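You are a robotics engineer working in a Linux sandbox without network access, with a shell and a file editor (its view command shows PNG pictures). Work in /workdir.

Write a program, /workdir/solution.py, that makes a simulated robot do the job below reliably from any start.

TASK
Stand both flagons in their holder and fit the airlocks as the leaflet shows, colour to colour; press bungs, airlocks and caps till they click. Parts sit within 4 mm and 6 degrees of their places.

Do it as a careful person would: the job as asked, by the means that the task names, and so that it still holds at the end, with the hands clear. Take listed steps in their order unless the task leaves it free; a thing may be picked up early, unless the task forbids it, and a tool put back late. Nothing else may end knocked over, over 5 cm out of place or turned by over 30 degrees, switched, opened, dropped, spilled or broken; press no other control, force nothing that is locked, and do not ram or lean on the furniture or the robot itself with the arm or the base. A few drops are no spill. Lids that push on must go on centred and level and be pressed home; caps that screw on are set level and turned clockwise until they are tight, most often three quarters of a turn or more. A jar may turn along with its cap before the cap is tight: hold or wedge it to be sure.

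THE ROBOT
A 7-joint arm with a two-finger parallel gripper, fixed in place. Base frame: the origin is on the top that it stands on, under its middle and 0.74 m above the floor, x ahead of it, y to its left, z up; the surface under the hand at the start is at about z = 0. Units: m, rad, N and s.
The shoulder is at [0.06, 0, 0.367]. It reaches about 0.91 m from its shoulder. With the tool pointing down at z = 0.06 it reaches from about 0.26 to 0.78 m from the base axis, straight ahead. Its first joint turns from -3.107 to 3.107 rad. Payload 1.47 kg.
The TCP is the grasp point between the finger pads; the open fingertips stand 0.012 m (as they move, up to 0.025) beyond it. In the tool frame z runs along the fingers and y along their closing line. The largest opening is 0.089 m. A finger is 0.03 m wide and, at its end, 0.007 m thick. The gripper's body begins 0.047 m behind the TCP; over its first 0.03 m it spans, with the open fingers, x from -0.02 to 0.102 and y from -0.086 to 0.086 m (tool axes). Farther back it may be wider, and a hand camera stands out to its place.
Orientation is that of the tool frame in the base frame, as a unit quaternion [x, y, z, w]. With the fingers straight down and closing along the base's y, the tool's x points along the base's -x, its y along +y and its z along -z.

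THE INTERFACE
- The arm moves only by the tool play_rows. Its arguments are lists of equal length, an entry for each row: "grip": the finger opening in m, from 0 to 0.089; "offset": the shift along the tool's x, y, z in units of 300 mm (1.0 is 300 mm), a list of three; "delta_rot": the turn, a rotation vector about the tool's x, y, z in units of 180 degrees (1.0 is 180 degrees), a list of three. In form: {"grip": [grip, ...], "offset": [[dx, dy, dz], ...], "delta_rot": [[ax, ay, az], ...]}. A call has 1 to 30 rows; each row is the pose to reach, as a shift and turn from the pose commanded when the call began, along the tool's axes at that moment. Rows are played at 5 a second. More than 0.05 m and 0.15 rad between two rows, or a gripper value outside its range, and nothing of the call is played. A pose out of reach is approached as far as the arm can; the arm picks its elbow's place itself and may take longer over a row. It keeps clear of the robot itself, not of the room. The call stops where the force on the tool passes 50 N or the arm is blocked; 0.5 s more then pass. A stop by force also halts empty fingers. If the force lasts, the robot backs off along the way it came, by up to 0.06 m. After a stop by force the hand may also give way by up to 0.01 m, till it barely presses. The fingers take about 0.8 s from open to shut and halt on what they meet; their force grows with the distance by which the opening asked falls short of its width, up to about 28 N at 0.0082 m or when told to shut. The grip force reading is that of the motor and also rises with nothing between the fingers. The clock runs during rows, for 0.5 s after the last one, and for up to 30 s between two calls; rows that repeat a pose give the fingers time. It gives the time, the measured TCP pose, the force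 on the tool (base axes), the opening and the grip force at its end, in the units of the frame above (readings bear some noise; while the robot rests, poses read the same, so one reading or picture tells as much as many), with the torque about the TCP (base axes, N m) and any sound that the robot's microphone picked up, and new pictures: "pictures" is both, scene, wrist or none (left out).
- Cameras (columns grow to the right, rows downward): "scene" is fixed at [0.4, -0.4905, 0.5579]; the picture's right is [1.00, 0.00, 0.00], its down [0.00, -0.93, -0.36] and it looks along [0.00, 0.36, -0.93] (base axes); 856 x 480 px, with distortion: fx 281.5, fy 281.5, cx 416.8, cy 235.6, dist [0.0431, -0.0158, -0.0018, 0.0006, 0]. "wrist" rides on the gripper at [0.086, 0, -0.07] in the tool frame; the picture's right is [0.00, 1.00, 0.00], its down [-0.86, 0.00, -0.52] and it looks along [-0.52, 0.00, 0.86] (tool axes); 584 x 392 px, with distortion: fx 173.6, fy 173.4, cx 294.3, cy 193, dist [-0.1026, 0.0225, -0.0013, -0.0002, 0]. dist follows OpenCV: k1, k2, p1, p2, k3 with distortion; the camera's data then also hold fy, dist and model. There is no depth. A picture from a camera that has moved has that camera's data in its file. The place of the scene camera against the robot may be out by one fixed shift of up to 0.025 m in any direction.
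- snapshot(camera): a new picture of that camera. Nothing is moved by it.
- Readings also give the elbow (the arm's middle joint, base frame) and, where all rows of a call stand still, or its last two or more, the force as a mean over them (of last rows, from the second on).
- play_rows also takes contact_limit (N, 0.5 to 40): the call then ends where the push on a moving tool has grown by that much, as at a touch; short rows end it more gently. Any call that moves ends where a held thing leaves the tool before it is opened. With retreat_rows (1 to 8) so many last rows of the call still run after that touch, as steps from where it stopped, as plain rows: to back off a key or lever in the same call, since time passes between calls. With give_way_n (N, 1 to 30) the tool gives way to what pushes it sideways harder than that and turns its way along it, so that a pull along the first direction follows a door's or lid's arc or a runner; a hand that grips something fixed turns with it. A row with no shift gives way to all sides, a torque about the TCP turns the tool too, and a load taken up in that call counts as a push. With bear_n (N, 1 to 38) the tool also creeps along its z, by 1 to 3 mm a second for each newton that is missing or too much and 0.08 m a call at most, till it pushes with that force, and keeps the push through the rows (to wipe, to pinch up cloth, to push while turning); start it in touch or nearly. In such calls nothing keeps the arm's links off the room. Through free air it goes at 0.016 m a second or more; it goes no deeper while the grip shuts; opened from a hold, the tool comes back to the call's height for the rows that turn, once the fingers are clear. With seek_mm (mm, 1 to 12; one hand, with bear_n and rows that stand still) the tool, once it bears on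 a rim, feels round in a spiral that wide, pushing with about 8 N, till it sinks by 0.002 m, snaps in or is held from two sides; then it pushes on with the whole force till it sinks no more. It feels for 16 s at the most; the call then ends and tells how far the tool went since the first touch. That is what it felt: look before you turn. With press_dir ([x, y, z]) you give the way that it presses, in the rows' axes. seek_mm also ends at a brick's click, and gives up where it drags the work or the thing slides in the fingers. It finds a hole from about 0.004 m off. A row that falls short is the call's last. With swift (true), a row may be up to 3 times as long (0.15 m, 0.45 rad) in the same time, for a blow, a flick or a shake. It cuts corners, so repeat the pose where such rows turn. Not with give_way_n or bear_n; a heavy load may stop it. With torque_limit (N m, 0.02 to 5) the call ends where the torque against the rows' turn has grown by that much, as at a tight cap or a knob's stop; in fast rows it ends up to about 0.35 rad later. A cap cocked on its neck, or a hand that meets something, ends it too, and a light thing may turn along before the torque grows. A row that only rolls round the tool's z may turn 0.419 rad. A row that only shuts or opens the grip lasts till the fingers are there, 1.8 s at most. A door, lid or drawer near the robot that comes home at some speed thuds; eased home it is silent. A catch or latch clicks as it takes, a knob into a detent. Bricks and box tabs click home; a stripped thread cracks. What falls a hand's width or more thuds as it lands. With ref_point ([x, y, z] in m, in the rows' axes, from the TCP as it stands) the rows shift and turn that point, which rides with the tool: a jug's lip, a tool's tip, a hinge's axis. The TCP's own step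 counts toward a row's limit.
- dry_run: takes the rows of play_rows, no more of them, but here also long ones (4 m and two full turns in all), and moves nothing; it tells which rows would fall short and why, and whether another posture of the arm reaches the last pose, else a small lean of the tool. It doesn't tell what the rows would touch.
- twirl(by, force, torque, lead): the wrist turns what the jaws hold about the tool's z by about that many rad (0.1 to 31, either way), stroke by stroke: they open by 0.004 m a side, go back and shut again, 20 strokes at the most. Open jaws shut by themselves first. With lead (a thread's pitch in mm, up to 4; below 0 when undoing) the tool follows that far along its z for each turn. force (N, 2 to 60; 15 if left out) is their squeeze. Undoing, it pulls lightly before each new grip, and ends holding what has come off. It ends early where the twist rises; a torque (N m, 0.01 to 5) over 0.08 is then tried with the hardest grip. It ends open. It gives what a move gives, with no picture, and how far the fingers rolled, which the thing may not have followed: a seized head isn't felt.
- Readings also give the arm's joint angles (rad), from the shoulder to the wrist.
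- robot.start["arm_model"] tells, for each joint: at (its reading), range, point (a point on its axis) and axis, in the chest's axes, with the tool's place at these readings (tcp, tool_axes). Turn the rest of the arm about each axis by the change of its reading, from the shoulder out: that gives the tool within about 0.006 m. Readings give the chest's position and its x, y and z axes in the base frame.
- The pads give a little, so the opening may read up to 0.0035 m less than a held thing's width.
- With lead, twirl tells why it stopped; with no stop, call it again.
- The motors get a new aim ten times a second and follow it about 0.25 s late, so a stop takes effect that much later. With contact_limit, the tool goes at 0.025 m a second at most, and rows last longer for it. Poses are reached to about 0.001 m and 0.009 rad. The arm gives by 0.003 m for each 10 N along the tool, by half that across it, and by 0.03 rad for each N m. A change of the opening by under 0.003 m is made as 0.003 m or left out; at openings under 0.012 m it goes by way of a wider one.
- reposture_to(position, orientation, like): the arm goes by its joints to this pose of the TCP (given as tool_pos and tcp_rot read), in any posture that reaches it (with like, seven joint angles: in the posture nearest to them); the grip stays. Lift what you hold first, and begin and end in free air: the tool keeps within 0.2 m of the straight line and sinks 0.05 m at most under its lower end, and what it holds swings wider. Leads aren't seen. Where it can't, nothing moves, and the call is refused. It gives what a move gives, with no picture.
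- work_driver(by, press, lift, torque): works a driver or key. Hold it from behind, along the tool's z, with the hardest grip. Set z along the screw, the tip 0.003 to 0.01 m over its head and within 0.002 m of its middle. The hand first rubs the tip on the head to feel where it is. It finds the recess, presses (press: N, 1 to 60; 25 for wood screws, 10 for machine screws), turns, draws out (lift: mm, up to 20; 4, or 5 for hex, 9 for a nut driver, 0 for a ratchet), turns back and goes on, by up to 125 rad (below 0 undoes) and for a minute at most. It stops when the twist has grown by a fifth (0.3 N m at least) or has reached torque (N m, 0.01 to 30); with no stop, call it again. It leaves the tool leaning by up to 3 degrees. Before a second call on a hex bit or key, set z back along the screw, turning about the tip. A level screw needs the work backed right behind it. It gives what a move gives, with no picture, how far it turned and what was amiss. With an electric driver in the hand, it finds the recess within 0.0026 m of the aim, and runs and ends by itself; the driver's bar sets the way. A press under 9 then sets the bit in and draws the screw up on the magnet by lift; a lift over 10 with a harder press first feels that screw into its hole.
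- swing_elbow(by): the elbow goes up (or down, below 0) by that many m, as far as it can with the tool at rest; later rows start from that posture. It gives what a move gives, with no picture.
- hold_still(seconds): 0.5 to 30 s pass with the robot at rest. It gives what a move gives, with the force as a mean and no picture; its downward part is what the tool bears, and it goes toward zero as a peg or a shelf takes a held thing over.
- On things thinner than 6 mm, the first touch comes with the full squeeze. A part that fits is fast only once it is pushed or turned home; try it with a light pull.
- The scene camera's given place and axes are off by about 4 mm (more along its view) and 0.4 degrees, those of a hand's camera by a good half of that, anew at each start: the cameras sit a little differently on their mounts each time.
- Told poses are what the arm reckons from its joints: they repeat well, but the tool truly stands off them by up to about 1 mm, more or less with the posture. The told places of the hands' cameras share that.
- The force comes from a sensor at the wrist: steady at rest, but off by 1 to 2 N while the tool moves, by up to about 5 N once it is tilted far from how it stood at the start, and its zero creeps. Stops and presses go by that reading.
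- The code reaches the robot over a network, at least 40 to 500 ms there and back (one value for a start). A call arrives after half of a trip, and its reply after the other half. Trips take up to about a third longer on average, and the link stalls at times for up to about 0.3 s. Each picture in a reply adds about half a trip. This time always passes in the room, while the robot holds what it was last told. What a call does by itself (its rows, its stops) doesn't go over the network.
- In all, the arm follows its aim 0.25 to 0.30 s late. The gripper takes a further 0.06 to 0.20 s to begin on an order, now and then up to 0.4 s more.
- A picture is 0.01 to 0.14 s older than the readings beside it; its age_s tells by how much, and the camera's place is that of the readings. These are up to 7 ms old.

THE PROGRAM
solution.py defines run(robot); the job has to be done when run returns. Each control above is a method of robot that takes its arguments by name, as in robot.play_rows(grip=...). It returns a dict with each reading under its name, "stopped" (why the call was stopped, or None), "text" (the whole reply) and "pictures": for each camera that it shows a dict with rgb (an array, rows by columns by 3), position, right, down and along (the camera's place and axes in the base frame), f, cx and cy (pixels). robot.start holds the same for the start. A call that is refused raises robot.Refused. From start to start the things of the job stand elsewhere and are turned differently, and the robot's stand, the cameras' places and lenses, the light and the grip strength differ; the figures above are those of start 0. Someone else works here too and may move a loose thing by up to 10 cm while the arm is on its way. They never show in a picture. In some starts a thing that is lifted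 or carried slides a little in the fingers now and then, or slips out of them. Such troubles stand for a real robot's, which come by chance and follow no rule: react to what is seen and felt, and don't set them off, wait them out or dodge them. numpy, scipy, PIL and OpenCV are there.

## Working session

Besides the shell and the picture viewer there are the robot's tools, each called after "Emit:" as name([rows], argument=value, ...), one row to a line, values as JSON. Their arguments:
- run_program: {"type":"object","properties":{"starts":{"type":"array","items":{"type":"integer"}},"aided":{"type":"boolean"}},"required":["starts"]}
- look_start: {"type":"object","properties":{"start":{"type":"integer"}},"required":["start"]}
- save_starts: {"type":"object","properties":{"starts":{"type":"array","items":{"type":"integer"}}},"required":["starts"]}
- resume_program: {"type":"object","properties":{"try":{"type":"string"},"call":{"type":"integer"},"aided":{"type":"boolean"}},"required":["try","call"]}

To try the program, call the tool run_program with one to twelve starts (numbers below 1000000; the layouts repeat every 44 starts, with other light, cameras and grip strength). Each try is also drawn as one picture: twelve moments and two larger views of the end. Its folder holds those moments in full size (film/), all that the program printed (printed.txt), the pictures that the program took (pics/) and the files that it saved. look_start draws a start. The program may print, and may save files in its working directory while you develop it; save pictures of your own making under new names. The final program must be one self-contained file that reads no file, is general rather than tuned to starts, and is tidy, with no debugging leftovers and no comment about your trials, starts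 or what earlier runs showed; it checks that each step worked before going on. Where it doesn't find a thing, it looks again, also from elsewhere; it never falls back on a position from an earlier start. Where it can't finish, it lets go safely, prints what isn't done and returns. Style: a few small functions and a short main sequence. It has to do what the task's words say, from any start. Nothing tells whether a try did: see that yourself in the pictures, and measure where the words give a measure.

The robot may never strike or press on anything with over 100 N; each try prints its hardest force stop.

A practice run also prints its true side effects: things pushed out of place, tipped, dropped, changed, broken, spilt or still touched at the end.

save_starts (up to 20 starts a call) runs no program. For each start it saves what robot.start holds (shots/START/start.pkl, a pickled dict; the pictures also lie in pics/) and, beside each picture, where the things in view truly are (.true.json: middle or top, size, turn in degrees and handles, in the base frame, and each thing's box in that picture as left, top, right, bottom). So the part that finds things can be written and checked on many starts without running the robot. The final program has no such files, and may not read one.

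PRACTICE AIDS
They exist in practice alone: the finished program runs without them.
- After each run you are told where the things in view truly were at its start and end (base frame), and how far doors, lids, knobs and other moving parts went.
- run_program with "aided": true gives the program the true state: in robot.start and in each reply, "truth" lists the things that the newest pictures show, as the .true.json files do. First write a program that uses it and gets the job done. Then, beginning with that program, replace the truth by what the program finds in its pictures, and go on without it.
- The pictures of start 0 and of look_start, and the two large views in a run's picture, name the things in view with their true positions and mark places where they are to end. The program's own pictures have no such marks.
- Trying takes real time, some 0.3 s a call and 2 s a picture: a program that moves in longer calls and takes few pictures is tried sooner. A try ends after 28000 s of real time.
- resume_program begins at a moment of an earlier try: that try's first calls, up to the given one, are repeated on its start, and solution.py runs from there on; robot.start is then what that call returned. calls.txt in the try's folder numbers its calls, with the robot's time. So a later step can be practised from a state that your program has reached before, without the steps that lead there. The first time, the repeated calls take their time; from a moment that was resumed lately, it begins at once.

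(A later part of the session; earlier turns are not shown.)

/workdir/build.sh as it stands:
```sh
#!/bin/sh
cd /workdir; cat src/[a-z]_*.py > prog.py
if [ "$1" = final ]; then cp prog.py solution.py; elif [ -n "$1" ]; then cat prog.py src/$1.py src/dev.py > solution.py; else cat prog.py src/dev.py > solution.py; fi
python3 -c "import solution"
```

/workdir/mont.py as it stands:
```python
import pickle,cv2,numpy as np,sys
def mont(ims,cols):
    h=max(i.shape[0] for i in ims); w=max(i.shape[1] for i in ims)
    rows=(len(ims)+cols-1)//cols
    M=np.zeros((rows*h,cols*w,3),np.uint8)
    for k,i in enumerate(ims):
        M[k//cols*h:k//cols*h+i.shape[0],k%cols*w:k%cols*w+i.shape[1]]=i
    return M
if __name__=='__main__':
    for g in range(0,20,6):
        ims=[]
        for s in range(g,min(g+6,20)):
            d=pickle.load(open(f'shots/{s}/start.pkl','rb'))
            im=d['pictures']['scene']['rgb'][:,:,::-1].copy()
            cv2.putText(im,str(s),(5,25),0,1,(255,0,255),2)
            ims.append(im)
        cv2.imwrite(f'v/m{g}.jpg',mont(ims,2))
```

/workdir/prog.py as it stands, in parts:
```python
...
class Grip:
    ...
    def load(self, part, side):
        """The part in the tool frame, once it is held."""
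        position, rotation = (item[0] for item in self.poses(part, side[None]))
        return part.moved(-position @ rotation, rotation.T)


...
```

```bash
cd /workdir; cat > t28.py <<'E'
import sys,glob,json,cv2,numpy as np
from mont import mont
d=sys.argv[1]; F=sorted(glob.glob(f'runs/{d}/pics/*_wrist.png'))
if len(sys.argv)==2:
    for i,f in enumerate(F):
        j=json.load(open(f[:-3]+'json')); print(i,f.split('/')[-1][:3],np.round(j['position'],2).tolist(),end=' | ')
else:
    ims=[]
    for i in map(int,sys.argv[2:]):
        im=cv2.imread(F[i])[:320]; cv2.putText(im,str(i),(5,20),0,.6,(255,0,255),2); ims.append(im)
    cv2.imwrite('v/a.jpg',mont(ims,3),[cv2.IMWRITE_JPEG_QUALITY,88])
E
python3 t28.py 044_start112904 | cut -c1400-
```

```text
99 [0.43, -0.19, 0.28] | 50 301 [0.39, -0.41, 0.24] | 51 304 [0.33, -0.58, 0.34] | 52 308 [0.21, -0.54, 0.34] | 53 311 [0.07, -0.63, 0.37] | 54 315 [0.11, -0.45, 0.28] | 55 321 [0.3, -0.32, 0.34] | 56 328 [0.01, -0.67, 0.24] | 57 332 [-0.01, -0.5, 0.31] | 58 335 [0.07, -0.67, 0.17] | 59 340 [0.03, -0.37, 0.31] | 60 342 [0.37, -0.35, 0.28] | 61 345 [0.31, -0.45, 0.28] | 62 349 [0.3, -0.54, 0.34] | 63 352 [0.21, -0.63, 0.28] | 64 354 [0.08, -0.69, 0.37] | 65 360 [0.1, -0.41, 0.28] | 66 366 [0.26, -0.29, 0.34] | 67 371 [0.07, -0.66, 0.17] | 68 373 [0.07, -0.66, 0.17] | 69 375 [0.07, -0.66, 0.17] | 70 377 [0.18, -0.68, 0.11] | 71 381 [-0.02, -0.68, 0.11] | 72 386 [0.23, -0.48, 0.4] | 73 391 [0.14, -0.44, 0.38] | 74 394 [0.18, -0.54, 0.38] | 75 399 [-0.02, -0.42, 0.23] | 76 403 [0.43, -0.19, 0.28] | 77 405 [0.4, -0.41, 0.24] | 78 408 [0.34, -0.63, 0.34] | 79 411 [0.26, -0.53, 0.34] | 80 415 [0.07, -0.63, 0.37] | 81 419 [0.17, -0.41, 0.3] | 82 425 [0.23, -0.37, 0.36] | 83 430 [0.01, -0.71, 0.17] | 84 432 [0.01, -0.71, 0.17] | 85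 434 [0.06, -0.65, 0.22] | 86 438 [0.23, -0.46, 0.4] | 87 440 [0.26, -0.36, 0.35] | 88 443 [0.21, -0.5, 0.4] | 89 447 [-0.02, -0.29, 0.31] | 90 450 [0.42, -0.1, 0.28] | 91 454 [0.38, -0.48, 0.24] | 92 456 [0.25, -0.63, 0.36] | 93 459 [0.26, -0.53, 0.34] | 94 462 [0.07, -0.63, 0.37] | 95 466 [0.17, -0.41, 0.3] | 96 469 [0.09, -0.36, 0.34] | 97 474 [0.16, -0.57, 0.17] | 98 476 [0.08, -0.63, 0.17] | 99 478 [0.08, -0.63, 0.17] | 100 483 [0.28, -0.47, 0.38] | 101 487 [0.1, -0.42, 0.35] | 102 489 [0.1, -0.52, 0.35] | 103 492 [0.03, -0.37, 0.31] | 104 494 [0.37, -0.35, 0.28] | 105 497 [0.32, -0.41, 0.28] | 106 501 [0.25, -0.63, 0.36] | 107 504 [0.16, -0.53, 0.34] | 108 507 [0.08, -0.58, 0.37] | 109 511 [0.11, -0.45, 0.28] | 110 516 [0.26, -0.29, 0.34] | 111 521 [0.31, -0.58, 0.28] | 112 525 [0.02, -0.54, 0.24] | 113 527 [0.21, -0.65, 0.28] | 114 530 [0.28, -0.5, 0.38] | 115 534 [0.14, -0.44, 0.38] | 116 536 [0.14, -0.47, 0.38] | 117 540 [0.11, -0.42, 0.31] | 118 543 [0.42, -0.4, 0.2] | 119 546 [0.38, -0.34, 0.24] | 120 549 [0.25, -0.65, 0.36] | 121 552 [0.21, -0.54, 0.34] | 122 556 [0.08, -0.58, 0.37] | 123 560 [0.17, -0.41, 0.3] | 124 565 [0.3, -0.32, 0.34] | 125 569 [0.38, -0.47, 0.14] | 126 574 [0.03, -0.54, 0.14] | 127 577 [0.08, -0.59, 0.11] | 128 582 [0.21, -0.65, 0.16] | 129 584 [0.21, -0.65, 0.11] | 130 591 [0.31, -0.63, 0.36] | 131 594 [-0.02, -0.44, 0.17] | 132 597 [0.11, -0.63, 0.36] | 133 603 [0.14, -0.36, 0.49] | 134 606 [0.48, -0.08, 0.2] | 135 608 [0.44, -0.32, 0.17] | 136 611 [0.33, -0.68, 0.34] | 137 614 [0.16, -0.53, 0.34] | 138 618 [0.17, -0.65, 0.4] | 139 621 [0.04, -0.48, 0.24] | 140 627 [0.29, -0.2, 0.28] | 141 633 [0.02, -0.67, 0.11] | 142 635 [0.02, -0.67, 0.11] | 143 639 [0.07, -0.83, 0.23] | 144 641 [0.07, -0.83, 0.17] | 
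```

```bash
cd /workdir; python3 t28.py 044_start112904 | cut -c900-1450; python3 t28.py 044_start112904 39 40 41 42 43 44 45 46 47 48 49 50
```

```text
3, 0.3] | 32 177 [0.3, -0.35, 0.24] | 33 182 [0.31, -0.12, 0.15] | 34 185 [0.31, -0.12, 0.09] | 35 192 [0.23, -0.44, 0.37] | 36 205 [0.14, -0.52, 0.35] | 37 221 [0.14, -0.52, 0.36] | 38 227 [0.43, -0.62, 0.14] | 39 229 [0.42, -0.64, 0.09] | 40 238 [0.18, -0.35, 0.38] | 41 250 [0.25, -0.28, 0.35] | 42 265 [0.25, -0.27, 0.35] | 43 270 [0.4, -0.72, 0.25] | 44 272 [0.4, -0.71, 0.19] | 45 283 [0.41, -0.72, 0.3] | 46 286 [0.38, -0.5, 0.24] | 47 290 [0.38, -0.72, 0.3] | 48 295 [0.16, -0.19, 0.4] | 49 299 [0.43, -0.19, 0.28] | 50 301 [0.39, -0.41, 0.24]
```

View /workdir/v/a.jpg

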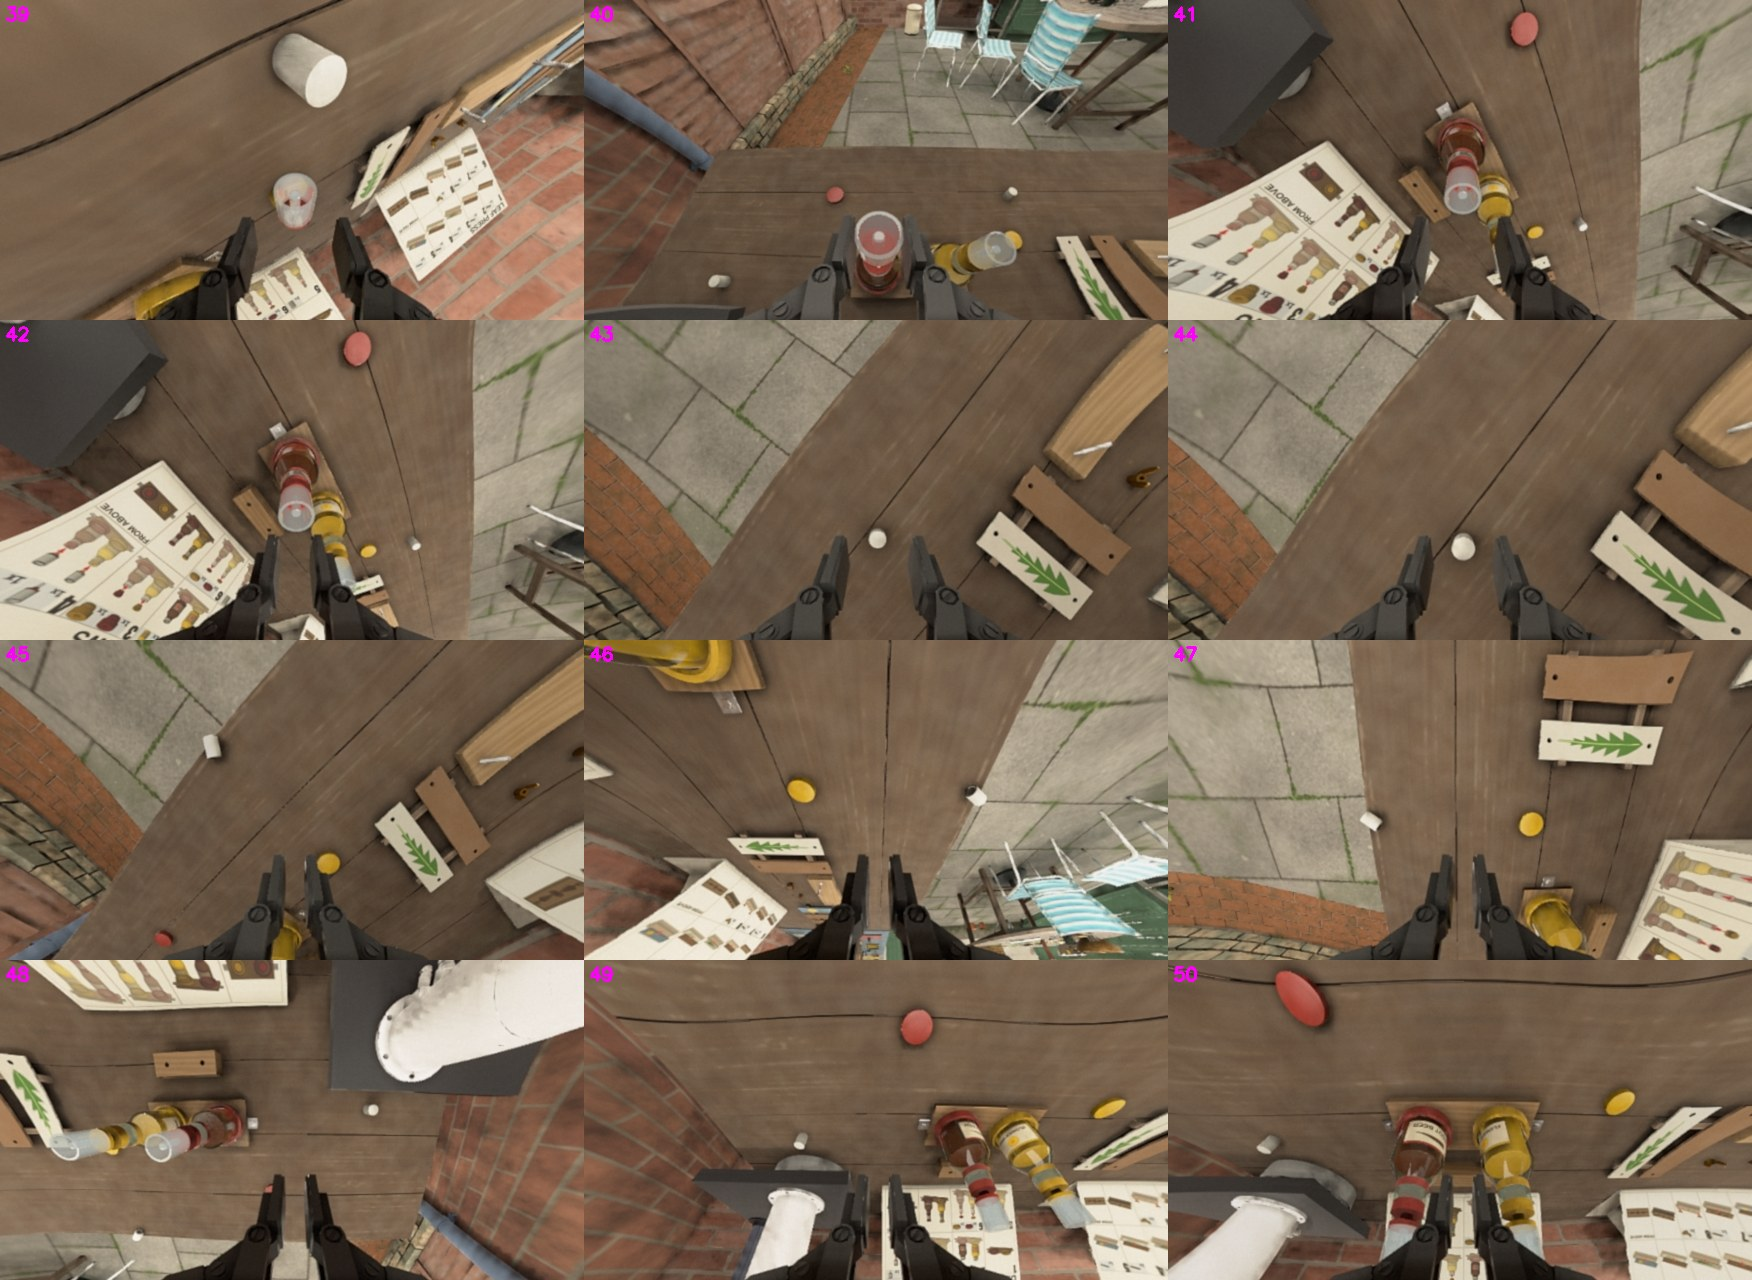

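```bash
cd /workdir; for s in 405566 572898 545915; do echo == $s; cat runs/044_start$s/printed.txt; python3 t28.py 044_start$s | sed 's/ [0-9]* \[/[/g; s/, /,/g; s/0\././g'; echo; done
```

```text
== 405566
Setback: the fingers met something by the red airlock.
Setback: the fingers met something by the red airlock.
Both flagons stand in the holder with their airlocks fitted.
0[.36,.08,.41] | 1[.36,.08,.45] | 2[.11,-.36,.31] | 3[.41,-.05,.28] | 4[.44,-.21,.28] | 5[.62,-.34,.34] | 6[.46,-.37,.34] | 7[.42,-.54,.37] | 8[.29,-.36,.28] | 9[.23,-.28,.34] | 10[.52,-.51,.19] | 11[.52,-.51,.13] | 12[.65,-.2,.28] | 13[.5,-.1,.28] | 14[.5,-.3,.28] | 15[.39,-.13,.29] | 16[.39,-.13,.24] | 17[.39,-.41,.27] | 18[.39,-.41,.26] | 19[.38,-.6,.29] | 20[.38,-.6,.24] | 21[.28,-.32,.27] | 22[.28,-.32,.26] | 23[.65,-.36,.2] | 24[.65,-.36,.15] | 25[.45,-.4,.29] | 26[.45,-.4,.3] | 27[.45,-.4,.3] | 28[.23,-.33,.18] | 29[.23,-.33,.12] | 30[.35,-.34,.27] | 31[.34,-.32,.3] | 32[.34,-.32,.3] | 33[.47,-.1,.14] | 34[.47,-.1,.09] | 35[.39,-.35,.37] | 36[.41,-.24,.35] | 37[.41,-.25,.36] | 38[.54,-.31,.23] | 39[.54,-.31,.18] | 40[.64,-.32,.28] | 41[.53,-.21,.28] | 42[.45,-.4,.28] | 43[.54,-.31,.23] | 44[.54,-.31,.18] | 45[.61,-.4,.28] | 46[.49,-.22,.28] | 47[.45,-.4,.28] | 48[.55,-.36,.22] | 49[.54,-.36,.17] | 50[.24,-.33,.24] | 51[.28,-.32,.35] | 52[.28,-.31,.35] | 53[.62,-.55,.23] | 54[.62,-.55,.18] | 55[.41,-.39,.39] | 56[.41,-.39,.38] | 57[.17,-.25,.21] | 58[.17,-.25,.16] | 59[.32,-.16,.37] | 60[.32,-.16,.36] | 61[.56,-.2,.16] | 62[.56,-.2,.11] | 63[.5,-.28,.32] | 64[.49,-.31,.35] | 65[.49,-.31,.36] | 66[.57,-.12,.19] | 67[.57,-.12,.13] | 68[.38,-.3,.35] | 69[.38,-.3,.35] | 70[.38,-.3,.36] | 
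== 572898
Setback: the red flagon is not where it was.
Setback: the fingers met something by the red airlock.
Setback: the fingers did not close on the red bell.
Setback: the fingers did not close on the red bell.
Setback: the red bell does not sit in its place.
Both flagons stand in the holder with their airlocks fitted.
0[.43,-.14,.34] | 1[.43,-.14,.45] | 2[.11,-.37,.31] | 3[.41,-.05,.28] | 4[.44,-.21,.28] | 5[.62,-.35,.34] | 6[.46,-.38,.34] | 7[.42,-.54,.37] | 8[.29,-.36,.28] | 9[.24,-.29,.34] | 10[.52,-.51,.19] | 11[.52,-.51,.13] | 12[.65,-.2,.28] | 13[.5,-.1,.28] | 14[.5,-.3,.28] | 15[.44,-.12,.29] | 16[.44,-.12,.24] | 17[.43,-.41,.27] | 18[.43,-.41,.26] | 19[.34,-.59,.29] | 20[.34,-.59,.24] | 21[.49,-.51,.28] | 22[.38,-.41,.28] | 23[.34,-.61,.28] | 24[.41,-.52,.29] | 25[.41,-.52,.24] | 26[.4,-.22,.27] | 27[.41,-.22,.26] | 28[.65,-.36,.2] | 29[.65,-.36,.15] | 30[.45,-.4,.29] | 31[.45,-.4,.3] | 32[.45,-.4,.3] | 33[.24,-.33,.18] | 34[.24,-.33,.12] | 35[.35,-.34,.27] | 36[.37,-.31,.3] | 37[.36,-.31,.3] | 38[.49,-.09,.14] | 39[.49,-.09,.09] | 40[.39,-.35,.37] | 41[.41,-.24,.35] | 42[.41,-.24,.35] | 43[.54,-.31,.23] | 44[.54,-.31,.18] | 45[.63,-.36,.28] | 46[.49,-.22,.28] | 47[.46,-.39,.28] | 48[.54,-.31,.23] | 49[.54,-.31,.18] | 50[.21,-.3,.27] | 51[.32,-.32,.35] | 52[.32,-.32,.35] | 53[.18,-.25,.21] | 54[.18,-.25,.15] | 55[.48,-.28,.37] | 56[.49,-.28,.36] | 57[.64,-.54,.23] | 58[.64,-.54,.18] | 59[.62,-.5,.3] | 60[.52,-.33,.24] | 61[.6,-.54,.3] | 62[.64,-.37,.11] | 63[.59,-.36,.11] | 64[.46,-.55,.11] | 65[.62,-.55,.23] | 66[.62,-.55,.18] | 67[.62,-.51,.3] | 68[.5,-.27,.17] | 69[.6,-.53,.3] | 70[.46,-.5,.11] | 71[.55,-.37,.11] | 72[.61,-.5,.28] | 73[.54,-.4,.28] | 74[.42,-.57,.28] | 75[.4,-.56,.11] | 76[.53,-.36,.11] | 77[.5,-.53,.21] | 78[.51,-.53,.16] | 79[.38,-.14,.23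] | 80[.38,-.14,.22] | 81[.45,-.24,.35] | 82[.35,-.17,.38] | 83[.3,-.31,.38] | 84[.3,-.31,.38] | 85[.48,-.34,.21] | 86[.48,-.34,.15] | 87[.37,-.37,.37] | 88[.35,-.39,.35] | 89[.35,-.39,.36] | 90[.5,-.23,.19] | 91[.5,-.23,.13] | 92[.25,-.28,.35] | 93[.25,-.28,.35] | 94[.25,-.28,.36] | 
== 545915
Setback: the fingers did not close on the red bung.
Setback: the fingers did not close on the red bung.
Setback: the red cap is not where it was.
Both flagons stand in the holder with their airlocks fitted.
0[.38,-.01,.39] | 1[.38,-.01,.45] | 2[.21,-.06,.4] | 3[.45,.06,.28] | 4[.47,-.11,.28] | 5[.64,-.25,.34] | 6[.49,-.28,.34] | 7[.45,-.45,.37] | 8[.32,-.26,.28] | 9[.35,-.06,.34] | 10[.46,-.12,.15] | 11[.46,-.12,.09] | 12[.49,.18,.24] | 13[.23,.35,.24] | 14[.3,.14,.3] | 15[.36,-.05,.29] | 16[.36,-.05,.24] | 17[.37,-.27,.27] | 18[.37,-.26,.27] | 19[.45,-.46,.29] | 20[.45,-.46,.24] | 21[.27,-.16,.27] | 22[.27,-.16,.27] | 23[.65,-.27,.2] | 24[.65,-.27,.15] | 25[.37,-.26,.29] | 26[.37,-.26,.3] | 27[.37,-.26,.3] | 28[.13,-.24,.15] | 29[.13,-.24,.1] | 30[.4,-.16,.24] | 31[.21,-.12,.3] | 32[.21,-.34,.24] | 33[.31,-.26,.12] | 34[.26,-.03,.11] | 35[.21,-.34,.14] | 36[.13,-.24,.15] | 37[.13,-.24,.1] | 38[.38,-.23,.24] | 39[.23,-.13,.3] | 40[.21,-.34,.24] | 41[.31,-.26,.12] | 42[.31,-.26,.12] | 43[.28,-.32,.14] | 44[.12,-.23,.15] | 45[.12,-.23,.1] | 46[.47,-.16,.24] | 47[.36,-.22,.3] | 48[.36,-.22,.3] | 49[.41,.12,.14] | 50[.41,.12,.09] | 51[.45,-.19,.37] | 52[.4,-.29,.35] | 53[.4,-.29,.36] | 54[.23,-.29,.22] | 55[.23,-.29,.16] | 56[.38,-.23,.31] | 57[.4,-.21,.35] | 58[.4,-.21,.35] | 59[.41,.1,.21] | 60[.41,.1,.15] | 61[.47,-.3,.37] | 62[.46,-.3,.36] | 63[.34,-.39,.21] | 64[.35,-.39,.16] | 65[.3,-.2,.37] | 66[.3,-.2,.36] | 67[.46,-.37,.19] | 68[.45,-.37,.13] | 69[.44,-.13,.35] | 70[.44,-.14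,.35] | 71[.44,-.14,.36] | 72[.49,-.01,.16] | 73[.5,-.01,.11] | 74[.59,-.07,.28] | 75[.45,-.01,.28] | 76[.45,-.21,.28] | 77[.58,-.03,.09] | 78[.37,.06,.09] | 79[.54,-.11,.09] | 80[.54,-.02,.19] | 81[.54,-.02,.13] | 82[.43,-.18,.35] | 83[.44,-.16,.35] | 84[.44,-.16,.36] | 
```

```bash
cd /workdir; python3 t28.py 044_start405566 38 39 40 44 48 49; cp v/a.jpg v/b.jpg; python3 t28.py 044_start572898 57 58 59 62 65 66 67 77 78 79 80 81;  cp v/a.jpg v/c.jpg; python3 t28.py 044_start545915 28 29 30 36 37 38 44 45 46
```

```text
(no output)
```

View /workdir/v/b.jpg

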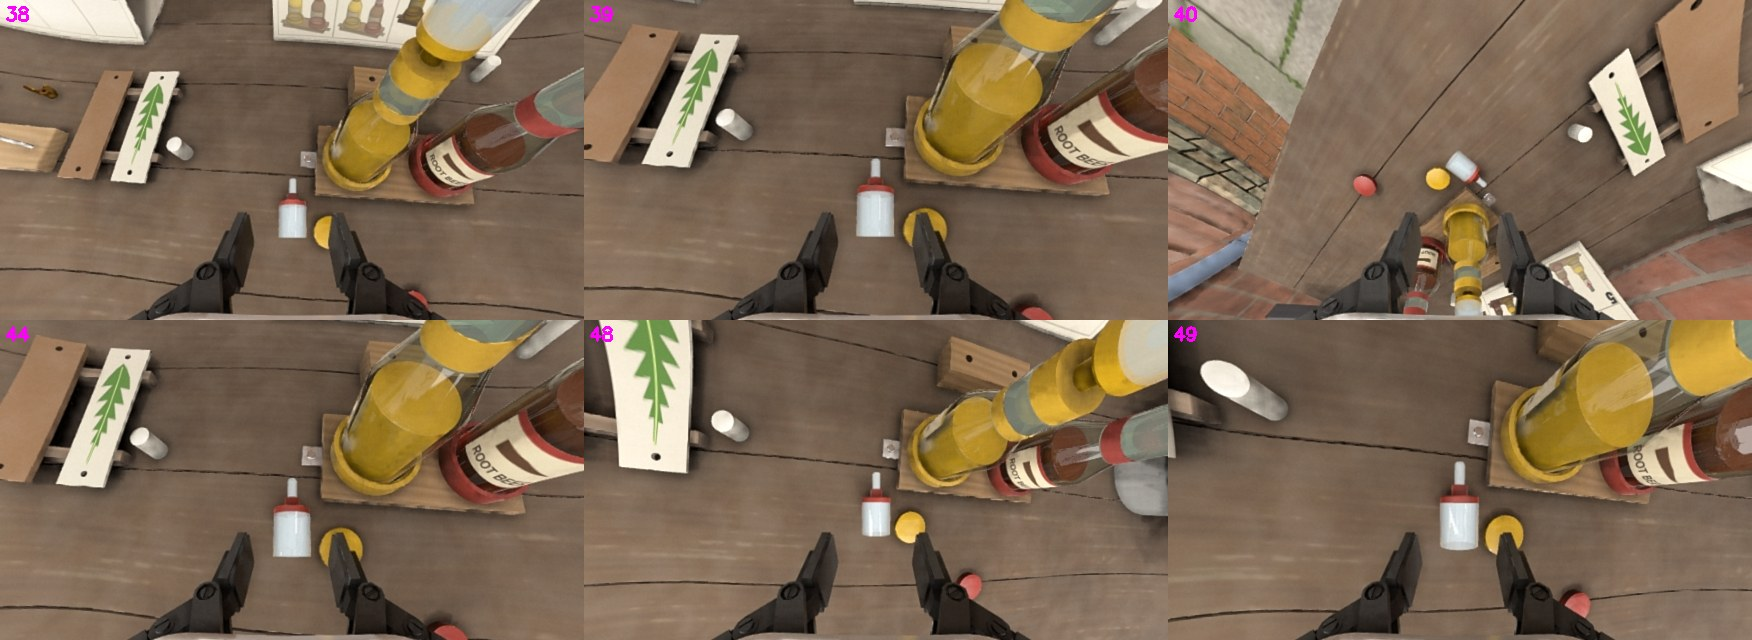

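View /workdir/v/c.jpg

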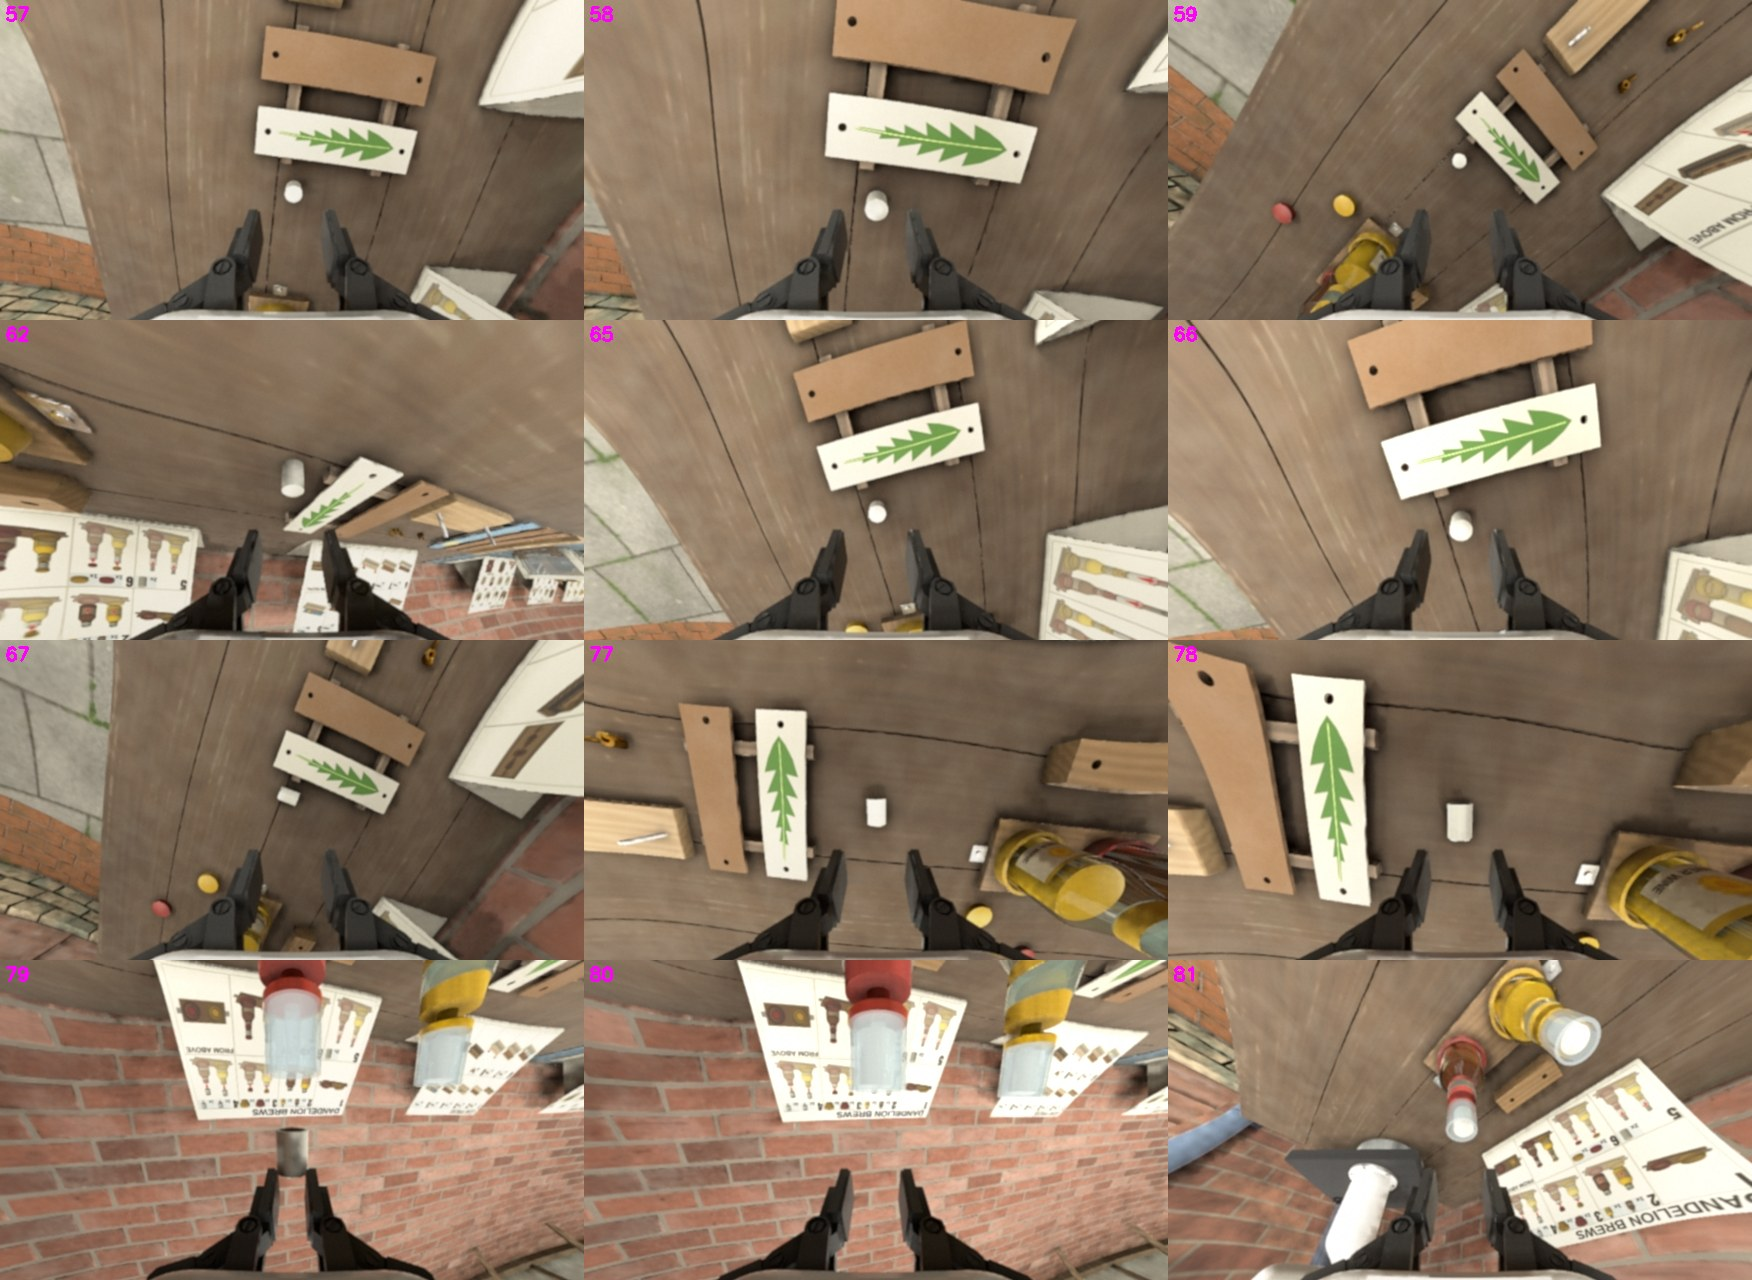

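View /workdir/v/a.jpg

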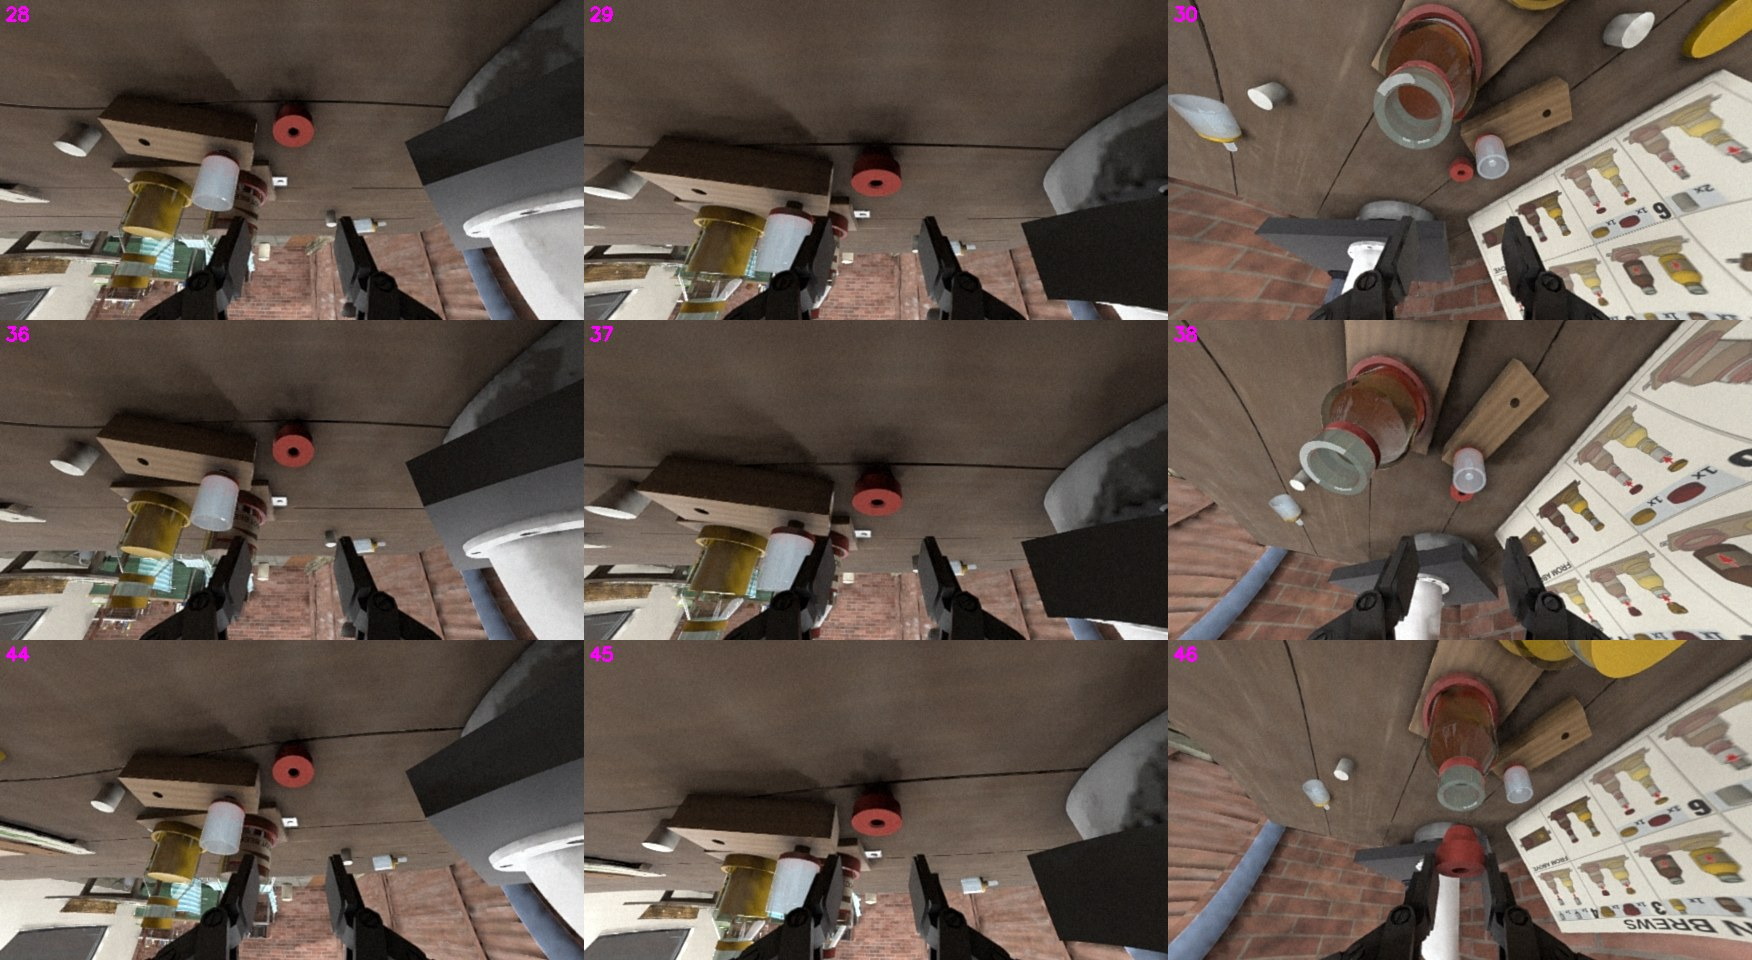

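```bash
cd /workdir; cp -r src src_bak9; ./build.sh
```

```text
(no output)
```

Emit:
run_program(starts=[405566,572898,545915,112904], aided=true)

```text
start 405566: the program ran to its end; ended at 893 s after 465 calls; force stops 0; side effects: none; picture: runs/045_start405566/film.png
truly, at the start (base frame, m): flower brew flagon middle [0.396, -0.042, 0.068], turned -3.0 degrees; airlock bell middle [0.587, -0.504, 0.016], turned 73.0 degrees; root brew flagon middle [0.379, -0.515, 0.068], turned 127.0 degrees; airlock bell middle [0.101, -0.296, 0.016], turned 148.0 degrees; yellow bung middle [0.571, -0.331, 0.014], turned -163.0 degrees; yellow airlock middle [0.502, -0.445, 0.017], turned -75.0 degrees; yellow airlock cap middle [0.503, -0.279, 0.006], turned -59.0 degrees; red bung middle [0.184, -0.243, 0.014], turned -29.0 degrees; red airlock middle [0.519, -0.334, 0.017], turned -41.0 degrees; red airlock cap middle [0.49, -0.141, 0.006], turned -168.0 degrees
truly, at the end (base frame, m): flower brew flagon middle [0.41, -0.329, 0.08], turned -56.0 degrees; root brew flagon middle [0.322, -0.24, 0.08], turned 137.0 degrees; yellow bung middle [0.41, -0.329, 0.147], turned 161.0 degrees; yellow airlock middle [0.41, -0.329, 0.177], turned -115.0 degrees; yellow airlock cap middle [0.41, -0.329, 0.212], turned -80.0 degrees; red bung middle [0.322, -0.24, 0.147], turned 33.0 degrees; red airlock middle [0.322, -0.24, 0.177], turned 96.0 degrees; red airlock cap middle [0.322, -0.24, 0.212], turned 132.0 degrees; airlock block middle [0.278, -0.373, 0.017], turned 135.0 degrees; airlock leaflet middle [0.12, -0.518, 0.133], turned 135.0 degrees
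Setback: the yellow flagon is not where it was.
Setback: the fingers met something by the red airlock.
Setback: the fingers met something by the red airlock.
Setback: the fingers met something by the red airlock.
Setback: the fingers met something by the red airlock.
Both flagons stand in the holder with their airlocks fitted.

start 572898: the program ran to its end; ended at 836 s after 398 calls; force stops 0; side effects: none; picture: runs/045_start572898/film.png
truly, at the start (base frame, m): flower brew flagon middle [0.396, -0.042, 0.068], turned -3.0 degrees; airlock bell middle [0.587, -0.504, 0.016], turned 73.0 degrees; root brew flagon middle [0.379, -0.515, 0.068], turned 127.0 degrees; airlock bell middle [0.101, -0.296, 0.016], turned 148.0 degrees; yellow bung middle [0.571, -0.331, 0.014], turned -163.0 degrees; yellow airlock middle [0.502, -0.445, 0.017], turned -75.0 degrees; yellow airlock cap middle [0.503, -0.279, 0.006], turned -59.0 degrees; red bung middle [0.184, -0.243, 0.014], turned -29.0 degrees; red airlock middle [0.519, -0.334, 0.017], turned -41.0 degrees; red airlock cap middle [0.49, -0.141, 0.006], turned -168.0 degrees; airlock block middle [0.278, -0.373, 0.017], turned 135.0 degrees
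truly, at the end (base frame, m): flower brew flagon middle [0.411, -0.329, 0.08], turned -19.0 degrees; airlock bell middle [0.32, -0.241, 0.196], turned -93.0 degrees; root brew flagon middle [0.323, -0.24, 0.08], turned 97.0 degrees; airlock bell middle [0.411, -0.329, 0.196], turned 148.0 degrees; yellow bung middle [0.411, -0.329, 0.147], turned 161.0 degrees; yellow airlock middle [0.411, -0.329, 0.177], turned -148.0 degrees; yellow airlock cap middle [0.411, -0.329, 0.212], turned -74.0 degrees; red bung middle [0.323, -0.24, 0.147], turned -44.0 degrees; red airlock middle [0.323, -0.24, 0.177], turned 114.0 degrees; red airlock cap middle [0.323, -0.24, 0.212], turned 132.0 degrees; airlock block middle [0.278, -0.373, 0.017], turned 135.0 degrees; airlock leaflet middle [0.12, -0.518, 0.133], turned 135.0 degrees
Setback: the fingers met something by the red airlock.
Setback: the arm was stopped on its way (the held thing left the tool; the commanded pose is now the measured one).
Both flagons stand in the holder with their airlocks fitted.

start 545915: the program ran to its end; ended at 873 s after 378 calls; force stops 0; side effects: none; picture: runs/045_start545915/film.png
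truly, at the start (base frame, m): flower brew flagon middle [0.428, -0.003, 0.068], turned 52.0 degrees; airlock bell middle [0.389, -0.319, 0.016], turned 139.0 degrees; root brew flagon middle [0.507, -0.39, 0.068], turned -59.0 degrees; airlock bell middle [0.332, 0.077, 0.016], turned 116.0 degrees; yellow bung middle [0.672, -0.185, 0.014], turned 89.0 degrees; yellow airlock middle [0.342, -0.149, 0.049], turned 49.0 degrees; yellow airlock cap middle [0.388, -0.418, 0.006], turned -116.0 degrees; red bung middle [0.212, -0.159, 0.014], turned -42.0 degrees; red airlock middle [0.275, -0.194, 0.051], turned 86.0 degrees; red airlock cap middle [0.496, -0.111, 0.006], turned -43.0 degrees; airlock block middle [0.294, -0.227, 0.017], turned 120.0 degrees
truly, at the end (base frame, m): flower brew flagon middle [0.445, -0.223, 0.08], turned 45.0 degrees; airlock bell middle [0.389, -0.319, 0.016], turned 139.0 degrees; root brew flagon middle [0.358, -0.135, 0.08], turned -97.0 degrees; airlock bell middle [0.449, -0.223, 0.222], turned 48.0 degrees; yellow bung middle [0.445, -0.223, 0.147], turned 29.0 degrees; yellow airlock middle [0.445, -0.223, 0.177], turned 121.0 degrees; red bung middle [0.358, -0.135, 0.147], turned 10.0 degrees; red airlock middle [0.358, -0.135, 0.177], turned 120.0 degrees; red airlock cap middle [0.496, -0.111, 0.006], turned -43.0 degrees; leaf blotter middle [0.64, -0.48, 0.016], turned -135.0 degrees; short slatted rest middle [0.67, -0.511, 0.007], turned 135.0 degrees; corrugated card middle [0.701, -0.541, 0.016], turned -135.0 degrees; wing nut middle [0.752, -0.67, 0.009], turned 150.0 degrees; leaf press leaflet middle [0.643, -0.885, 0.133], turned 135.0 degrees; press base middle [0.861, -0.624, 0.027], turned 135.0 degrees
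Setback: the yellow bell met something on its way in.
Setback: the yellow bell does not sit in its place.
Setback: the yellow bell does not sit in its place.
Setback: the yellow bell does not sit in its place.
Setback: the yellow bell does not sit in its place.
Setback: the yellow bell does not sit in its place.
Setback: the yellow bell does not sit in its place.
Setback: the yellow bell is not in sight.
Stopped after too many setbacks. Not done: yellow bell, red bell, yellow cap, red cap

start 112904: the program ran to its end; ended at 795 s after 387 calls; force stops 0; side effects: none; picture: runs/045_start112904/film.png
truly, at the start (base frame, m): flower brew flagon middle [0.085, -0.208, 0.068], turned 80.0 degrees; airlock bell middle [0.378, -0.687, 0.016], turned 60.0 degrees; root brew flagon middle [0.366, -0.392, 0.068], turned 82.0 degrees; airlock bell middle [0.174, -0.023, 0.016], turned -180.0 degrees; yellow bung middle [0.107, -0.585, 0.014], turned 141.0 degrees; yellow airlock middle [0.305, -0.183, 0.017], turned -81.0 degrees; yellow airlock cap middle [0.262, -0.657, 0.006], turned -21.0 degrees; red bung middle [0.353, -0.517, 0.014], turned -120.0 degrees; red airlock middle [0.267, -0.652, 0.028], turned -95.0 degrees; red airlock cap middle [0.381, -0.242, 0.006], turned -62.0 degrees; airlock leaflet middle [-0.126, -0.414, 0.133], turned 90.0 degrees; airlock block middle [0.083, -0.41, 0.017], turned 90.0 degrees
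truly, at the end (base frame, m): flower brew flagon middle [0.209, -0.472, 0.08], turned 154.0 degrees; airlock bell middle [0.21, -0.475, 0.196], turned 105.0 degrees; root brew flagon middle [0.208, -0.348, 0.08], turned 52.0 degrees; airlock bell middle [0.21, -0.349, 0.196], turned -168.0 degrees; yellow bung middle [0.209, -0.472, 0.147], turned 133.0 degrees; yellow airlock middle [0.209, -0.472, 0.177], turned 29.0 degrees; yellow airlock cap middle [0.209, -0.472, 0.212], turned -68.0 degrees; red bung middle [0.208, -0.348, 0.147], turned -82.0 degrees; red airlock middle [0.208, -0.348, 0.177], turned -154.0 degrees; red airlock cap middle [0.208, -0.348, 0.212], turned -166.0 degrees; airlock block middle [0.083, -0.41, 0.017], turned 90.0 degrees; airlock leaflet middle [-0.126, -0.414, 0.133], turned 90.0 degrees
Setback: the arm was stopped on its way (the held thing left the tool; the commanded pose is now the measured one).
Both flagons stand in the holder with their airlocks fitted.
```

```bash
cd /workdir; cp final_run44.py solution.py; T=runs/045_start545915/trace.txt; n=$(grep -n "choose_grip yellow bell" $T | tail -2 | head -1 | cut -d: -f1); grep -n "choose_grip yellow bell" $T; n=$(grep -n "pick yellow bell" $T | head -1 | cut -d: -f1); sed -n "$((n-16)),$((n+62))p" $T | grep -v "reposture travel" | cut -c1-190
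```

```text
367:choose_grip yellow bell lean 0 flip 1 low 0.024 play 0.022 cost 1.8
368:choose_grip yellow bell lean 0 flip 1 low 0.024 play 0.022 cost 1.8
choose_grip yellow bell lean 0 flip 1 low 0.024 play 0.022 cost 1.8
choose_grip yellow bell lean 0 flip 1 low 0.024 play 0.022 cost 1.8
  231 stay grip p [ 355.7 -134.   282.8] F [ 0.1 -0.4  0.4] gap 43.7 
LOOK 42 close_in pick
refine yellow bell n1 3.3 foot [331.8  76.7   0. ] tilt 0.0 err [-0.2 -0.3  0. ] truetilt 0
refine yellow bell n1 3.3 foot [331.8  76.7   0. ] tilt 0.0 err [-0.2 -0.3  0. ] truetilt 0
  236 shift close_in p [331.9  76.   84. ] F [-0.5 -0.7  0.3] gap 43.7 
LOOK 43 close_in pick
refine yellow bell n1 3.3 foot [331.9  76.5   0. ] tilt 0.0 err [-0.1 -0.5  0. ] truetilt 0
refine yellow bell n1 3.3 foot [331.9  76.5   0. ] tilt 0.0 err [-0.1 -0.5  0. ] truetilt 0
  238 shift close_in p [331.6  76.3  48.8] F [-0.7 -0.5  0.4] gap 43.7 
  239 stay grip p [332.2  76.7  48.8] F [-0.2 -0.7  0.2] gap 21.1 
  240 shift pick p [331.8  76.3  99.4] F [-0.1 -0.5  0.4] gap 21.1 
pick yellow bell ok
LOOK 44 insert fit
sight_load [ 446.1 -223.2  246.7] [-0.1  0.1 57.3] err [0.1 0.9 0.7] truetilt 2
align yellow airlock 0.90 [ 445.  -223.3  140. ]
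sight_mouth [ 445.  -223.3  140. ] err [-0.  -0.3  0. ] truetilt 0
  245 shift bring p [ 444.5 -223.   269.9] F [-0.2 -0.6  0. ] gap 0.0 stopped in row 8: the held thing left the tool; the commanded pose is now the measured one
!! insert the yellow bell met something on its way in
!! fit the yellow bell met something on its way in
  246 shift let_go p [ 444.3 -223.   319.8] F [-0.3 -0.4  0.4] gap 0.0 
  247 stay grip p [ 444.3 -223.   319.5] F [-0.3 -0.4  0.6] gap 3.9 
  248 stay grip p [ 444.3 -223.   319.5] F [-0.2 -0.3  0.4] gap 14.0 
  249 shift release p [ 444.3 -222.9  370.1] F [-0.4 -0.5  0.4] gap 14.0 
LOOK 45 look_at look_round
LOOK 46 look_at look_round
LOOK 47 look_at look_round
lightness 0.80 0.66
lightness 0.95 0.93
search yellow bell ok [ 445.  -223.3  180. ] [0. 0. 1.] err [ -4.   -0.3 -26. ] truetilt 71
LOOK 48 inspect fit
lightness 0.86 0.73
lightness 0.79 0.70
!! inspect the yellow bell does not sit in its place
!! fit the yellow bell does not sit in its place
  261 shift let_go p [ 439.2 -229.   418.7] F [ 0.  -1.   0.5] gap 14.0 
LOOK 49 look_at look_round
LOOK 50 look_at look_round
LOOK 51 look_at look_round
lightness 0.81 0.72
lightness 0.89 0.80
search yellow bell ok [ 445.  -223.3  180. ] [0. 0. 1.] err [ -4.   -0.3 -26. ] truetilt 71
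LOOK 52 inspect fit
lightness 0.83 0.76
lightness 0.82 0.70
!! inspect the yellow bell does not sit in its place
!! fit the yellow bell does not sit in its place
  273 shift let_go p [ 454.6 -213.6  362.5] F [ 0.1 -0.5  0.3] gap 14.0 
LOOK 53 look_at look_round
LOOK 54 look_at look_round
LOOK 55 look_at look_round
```

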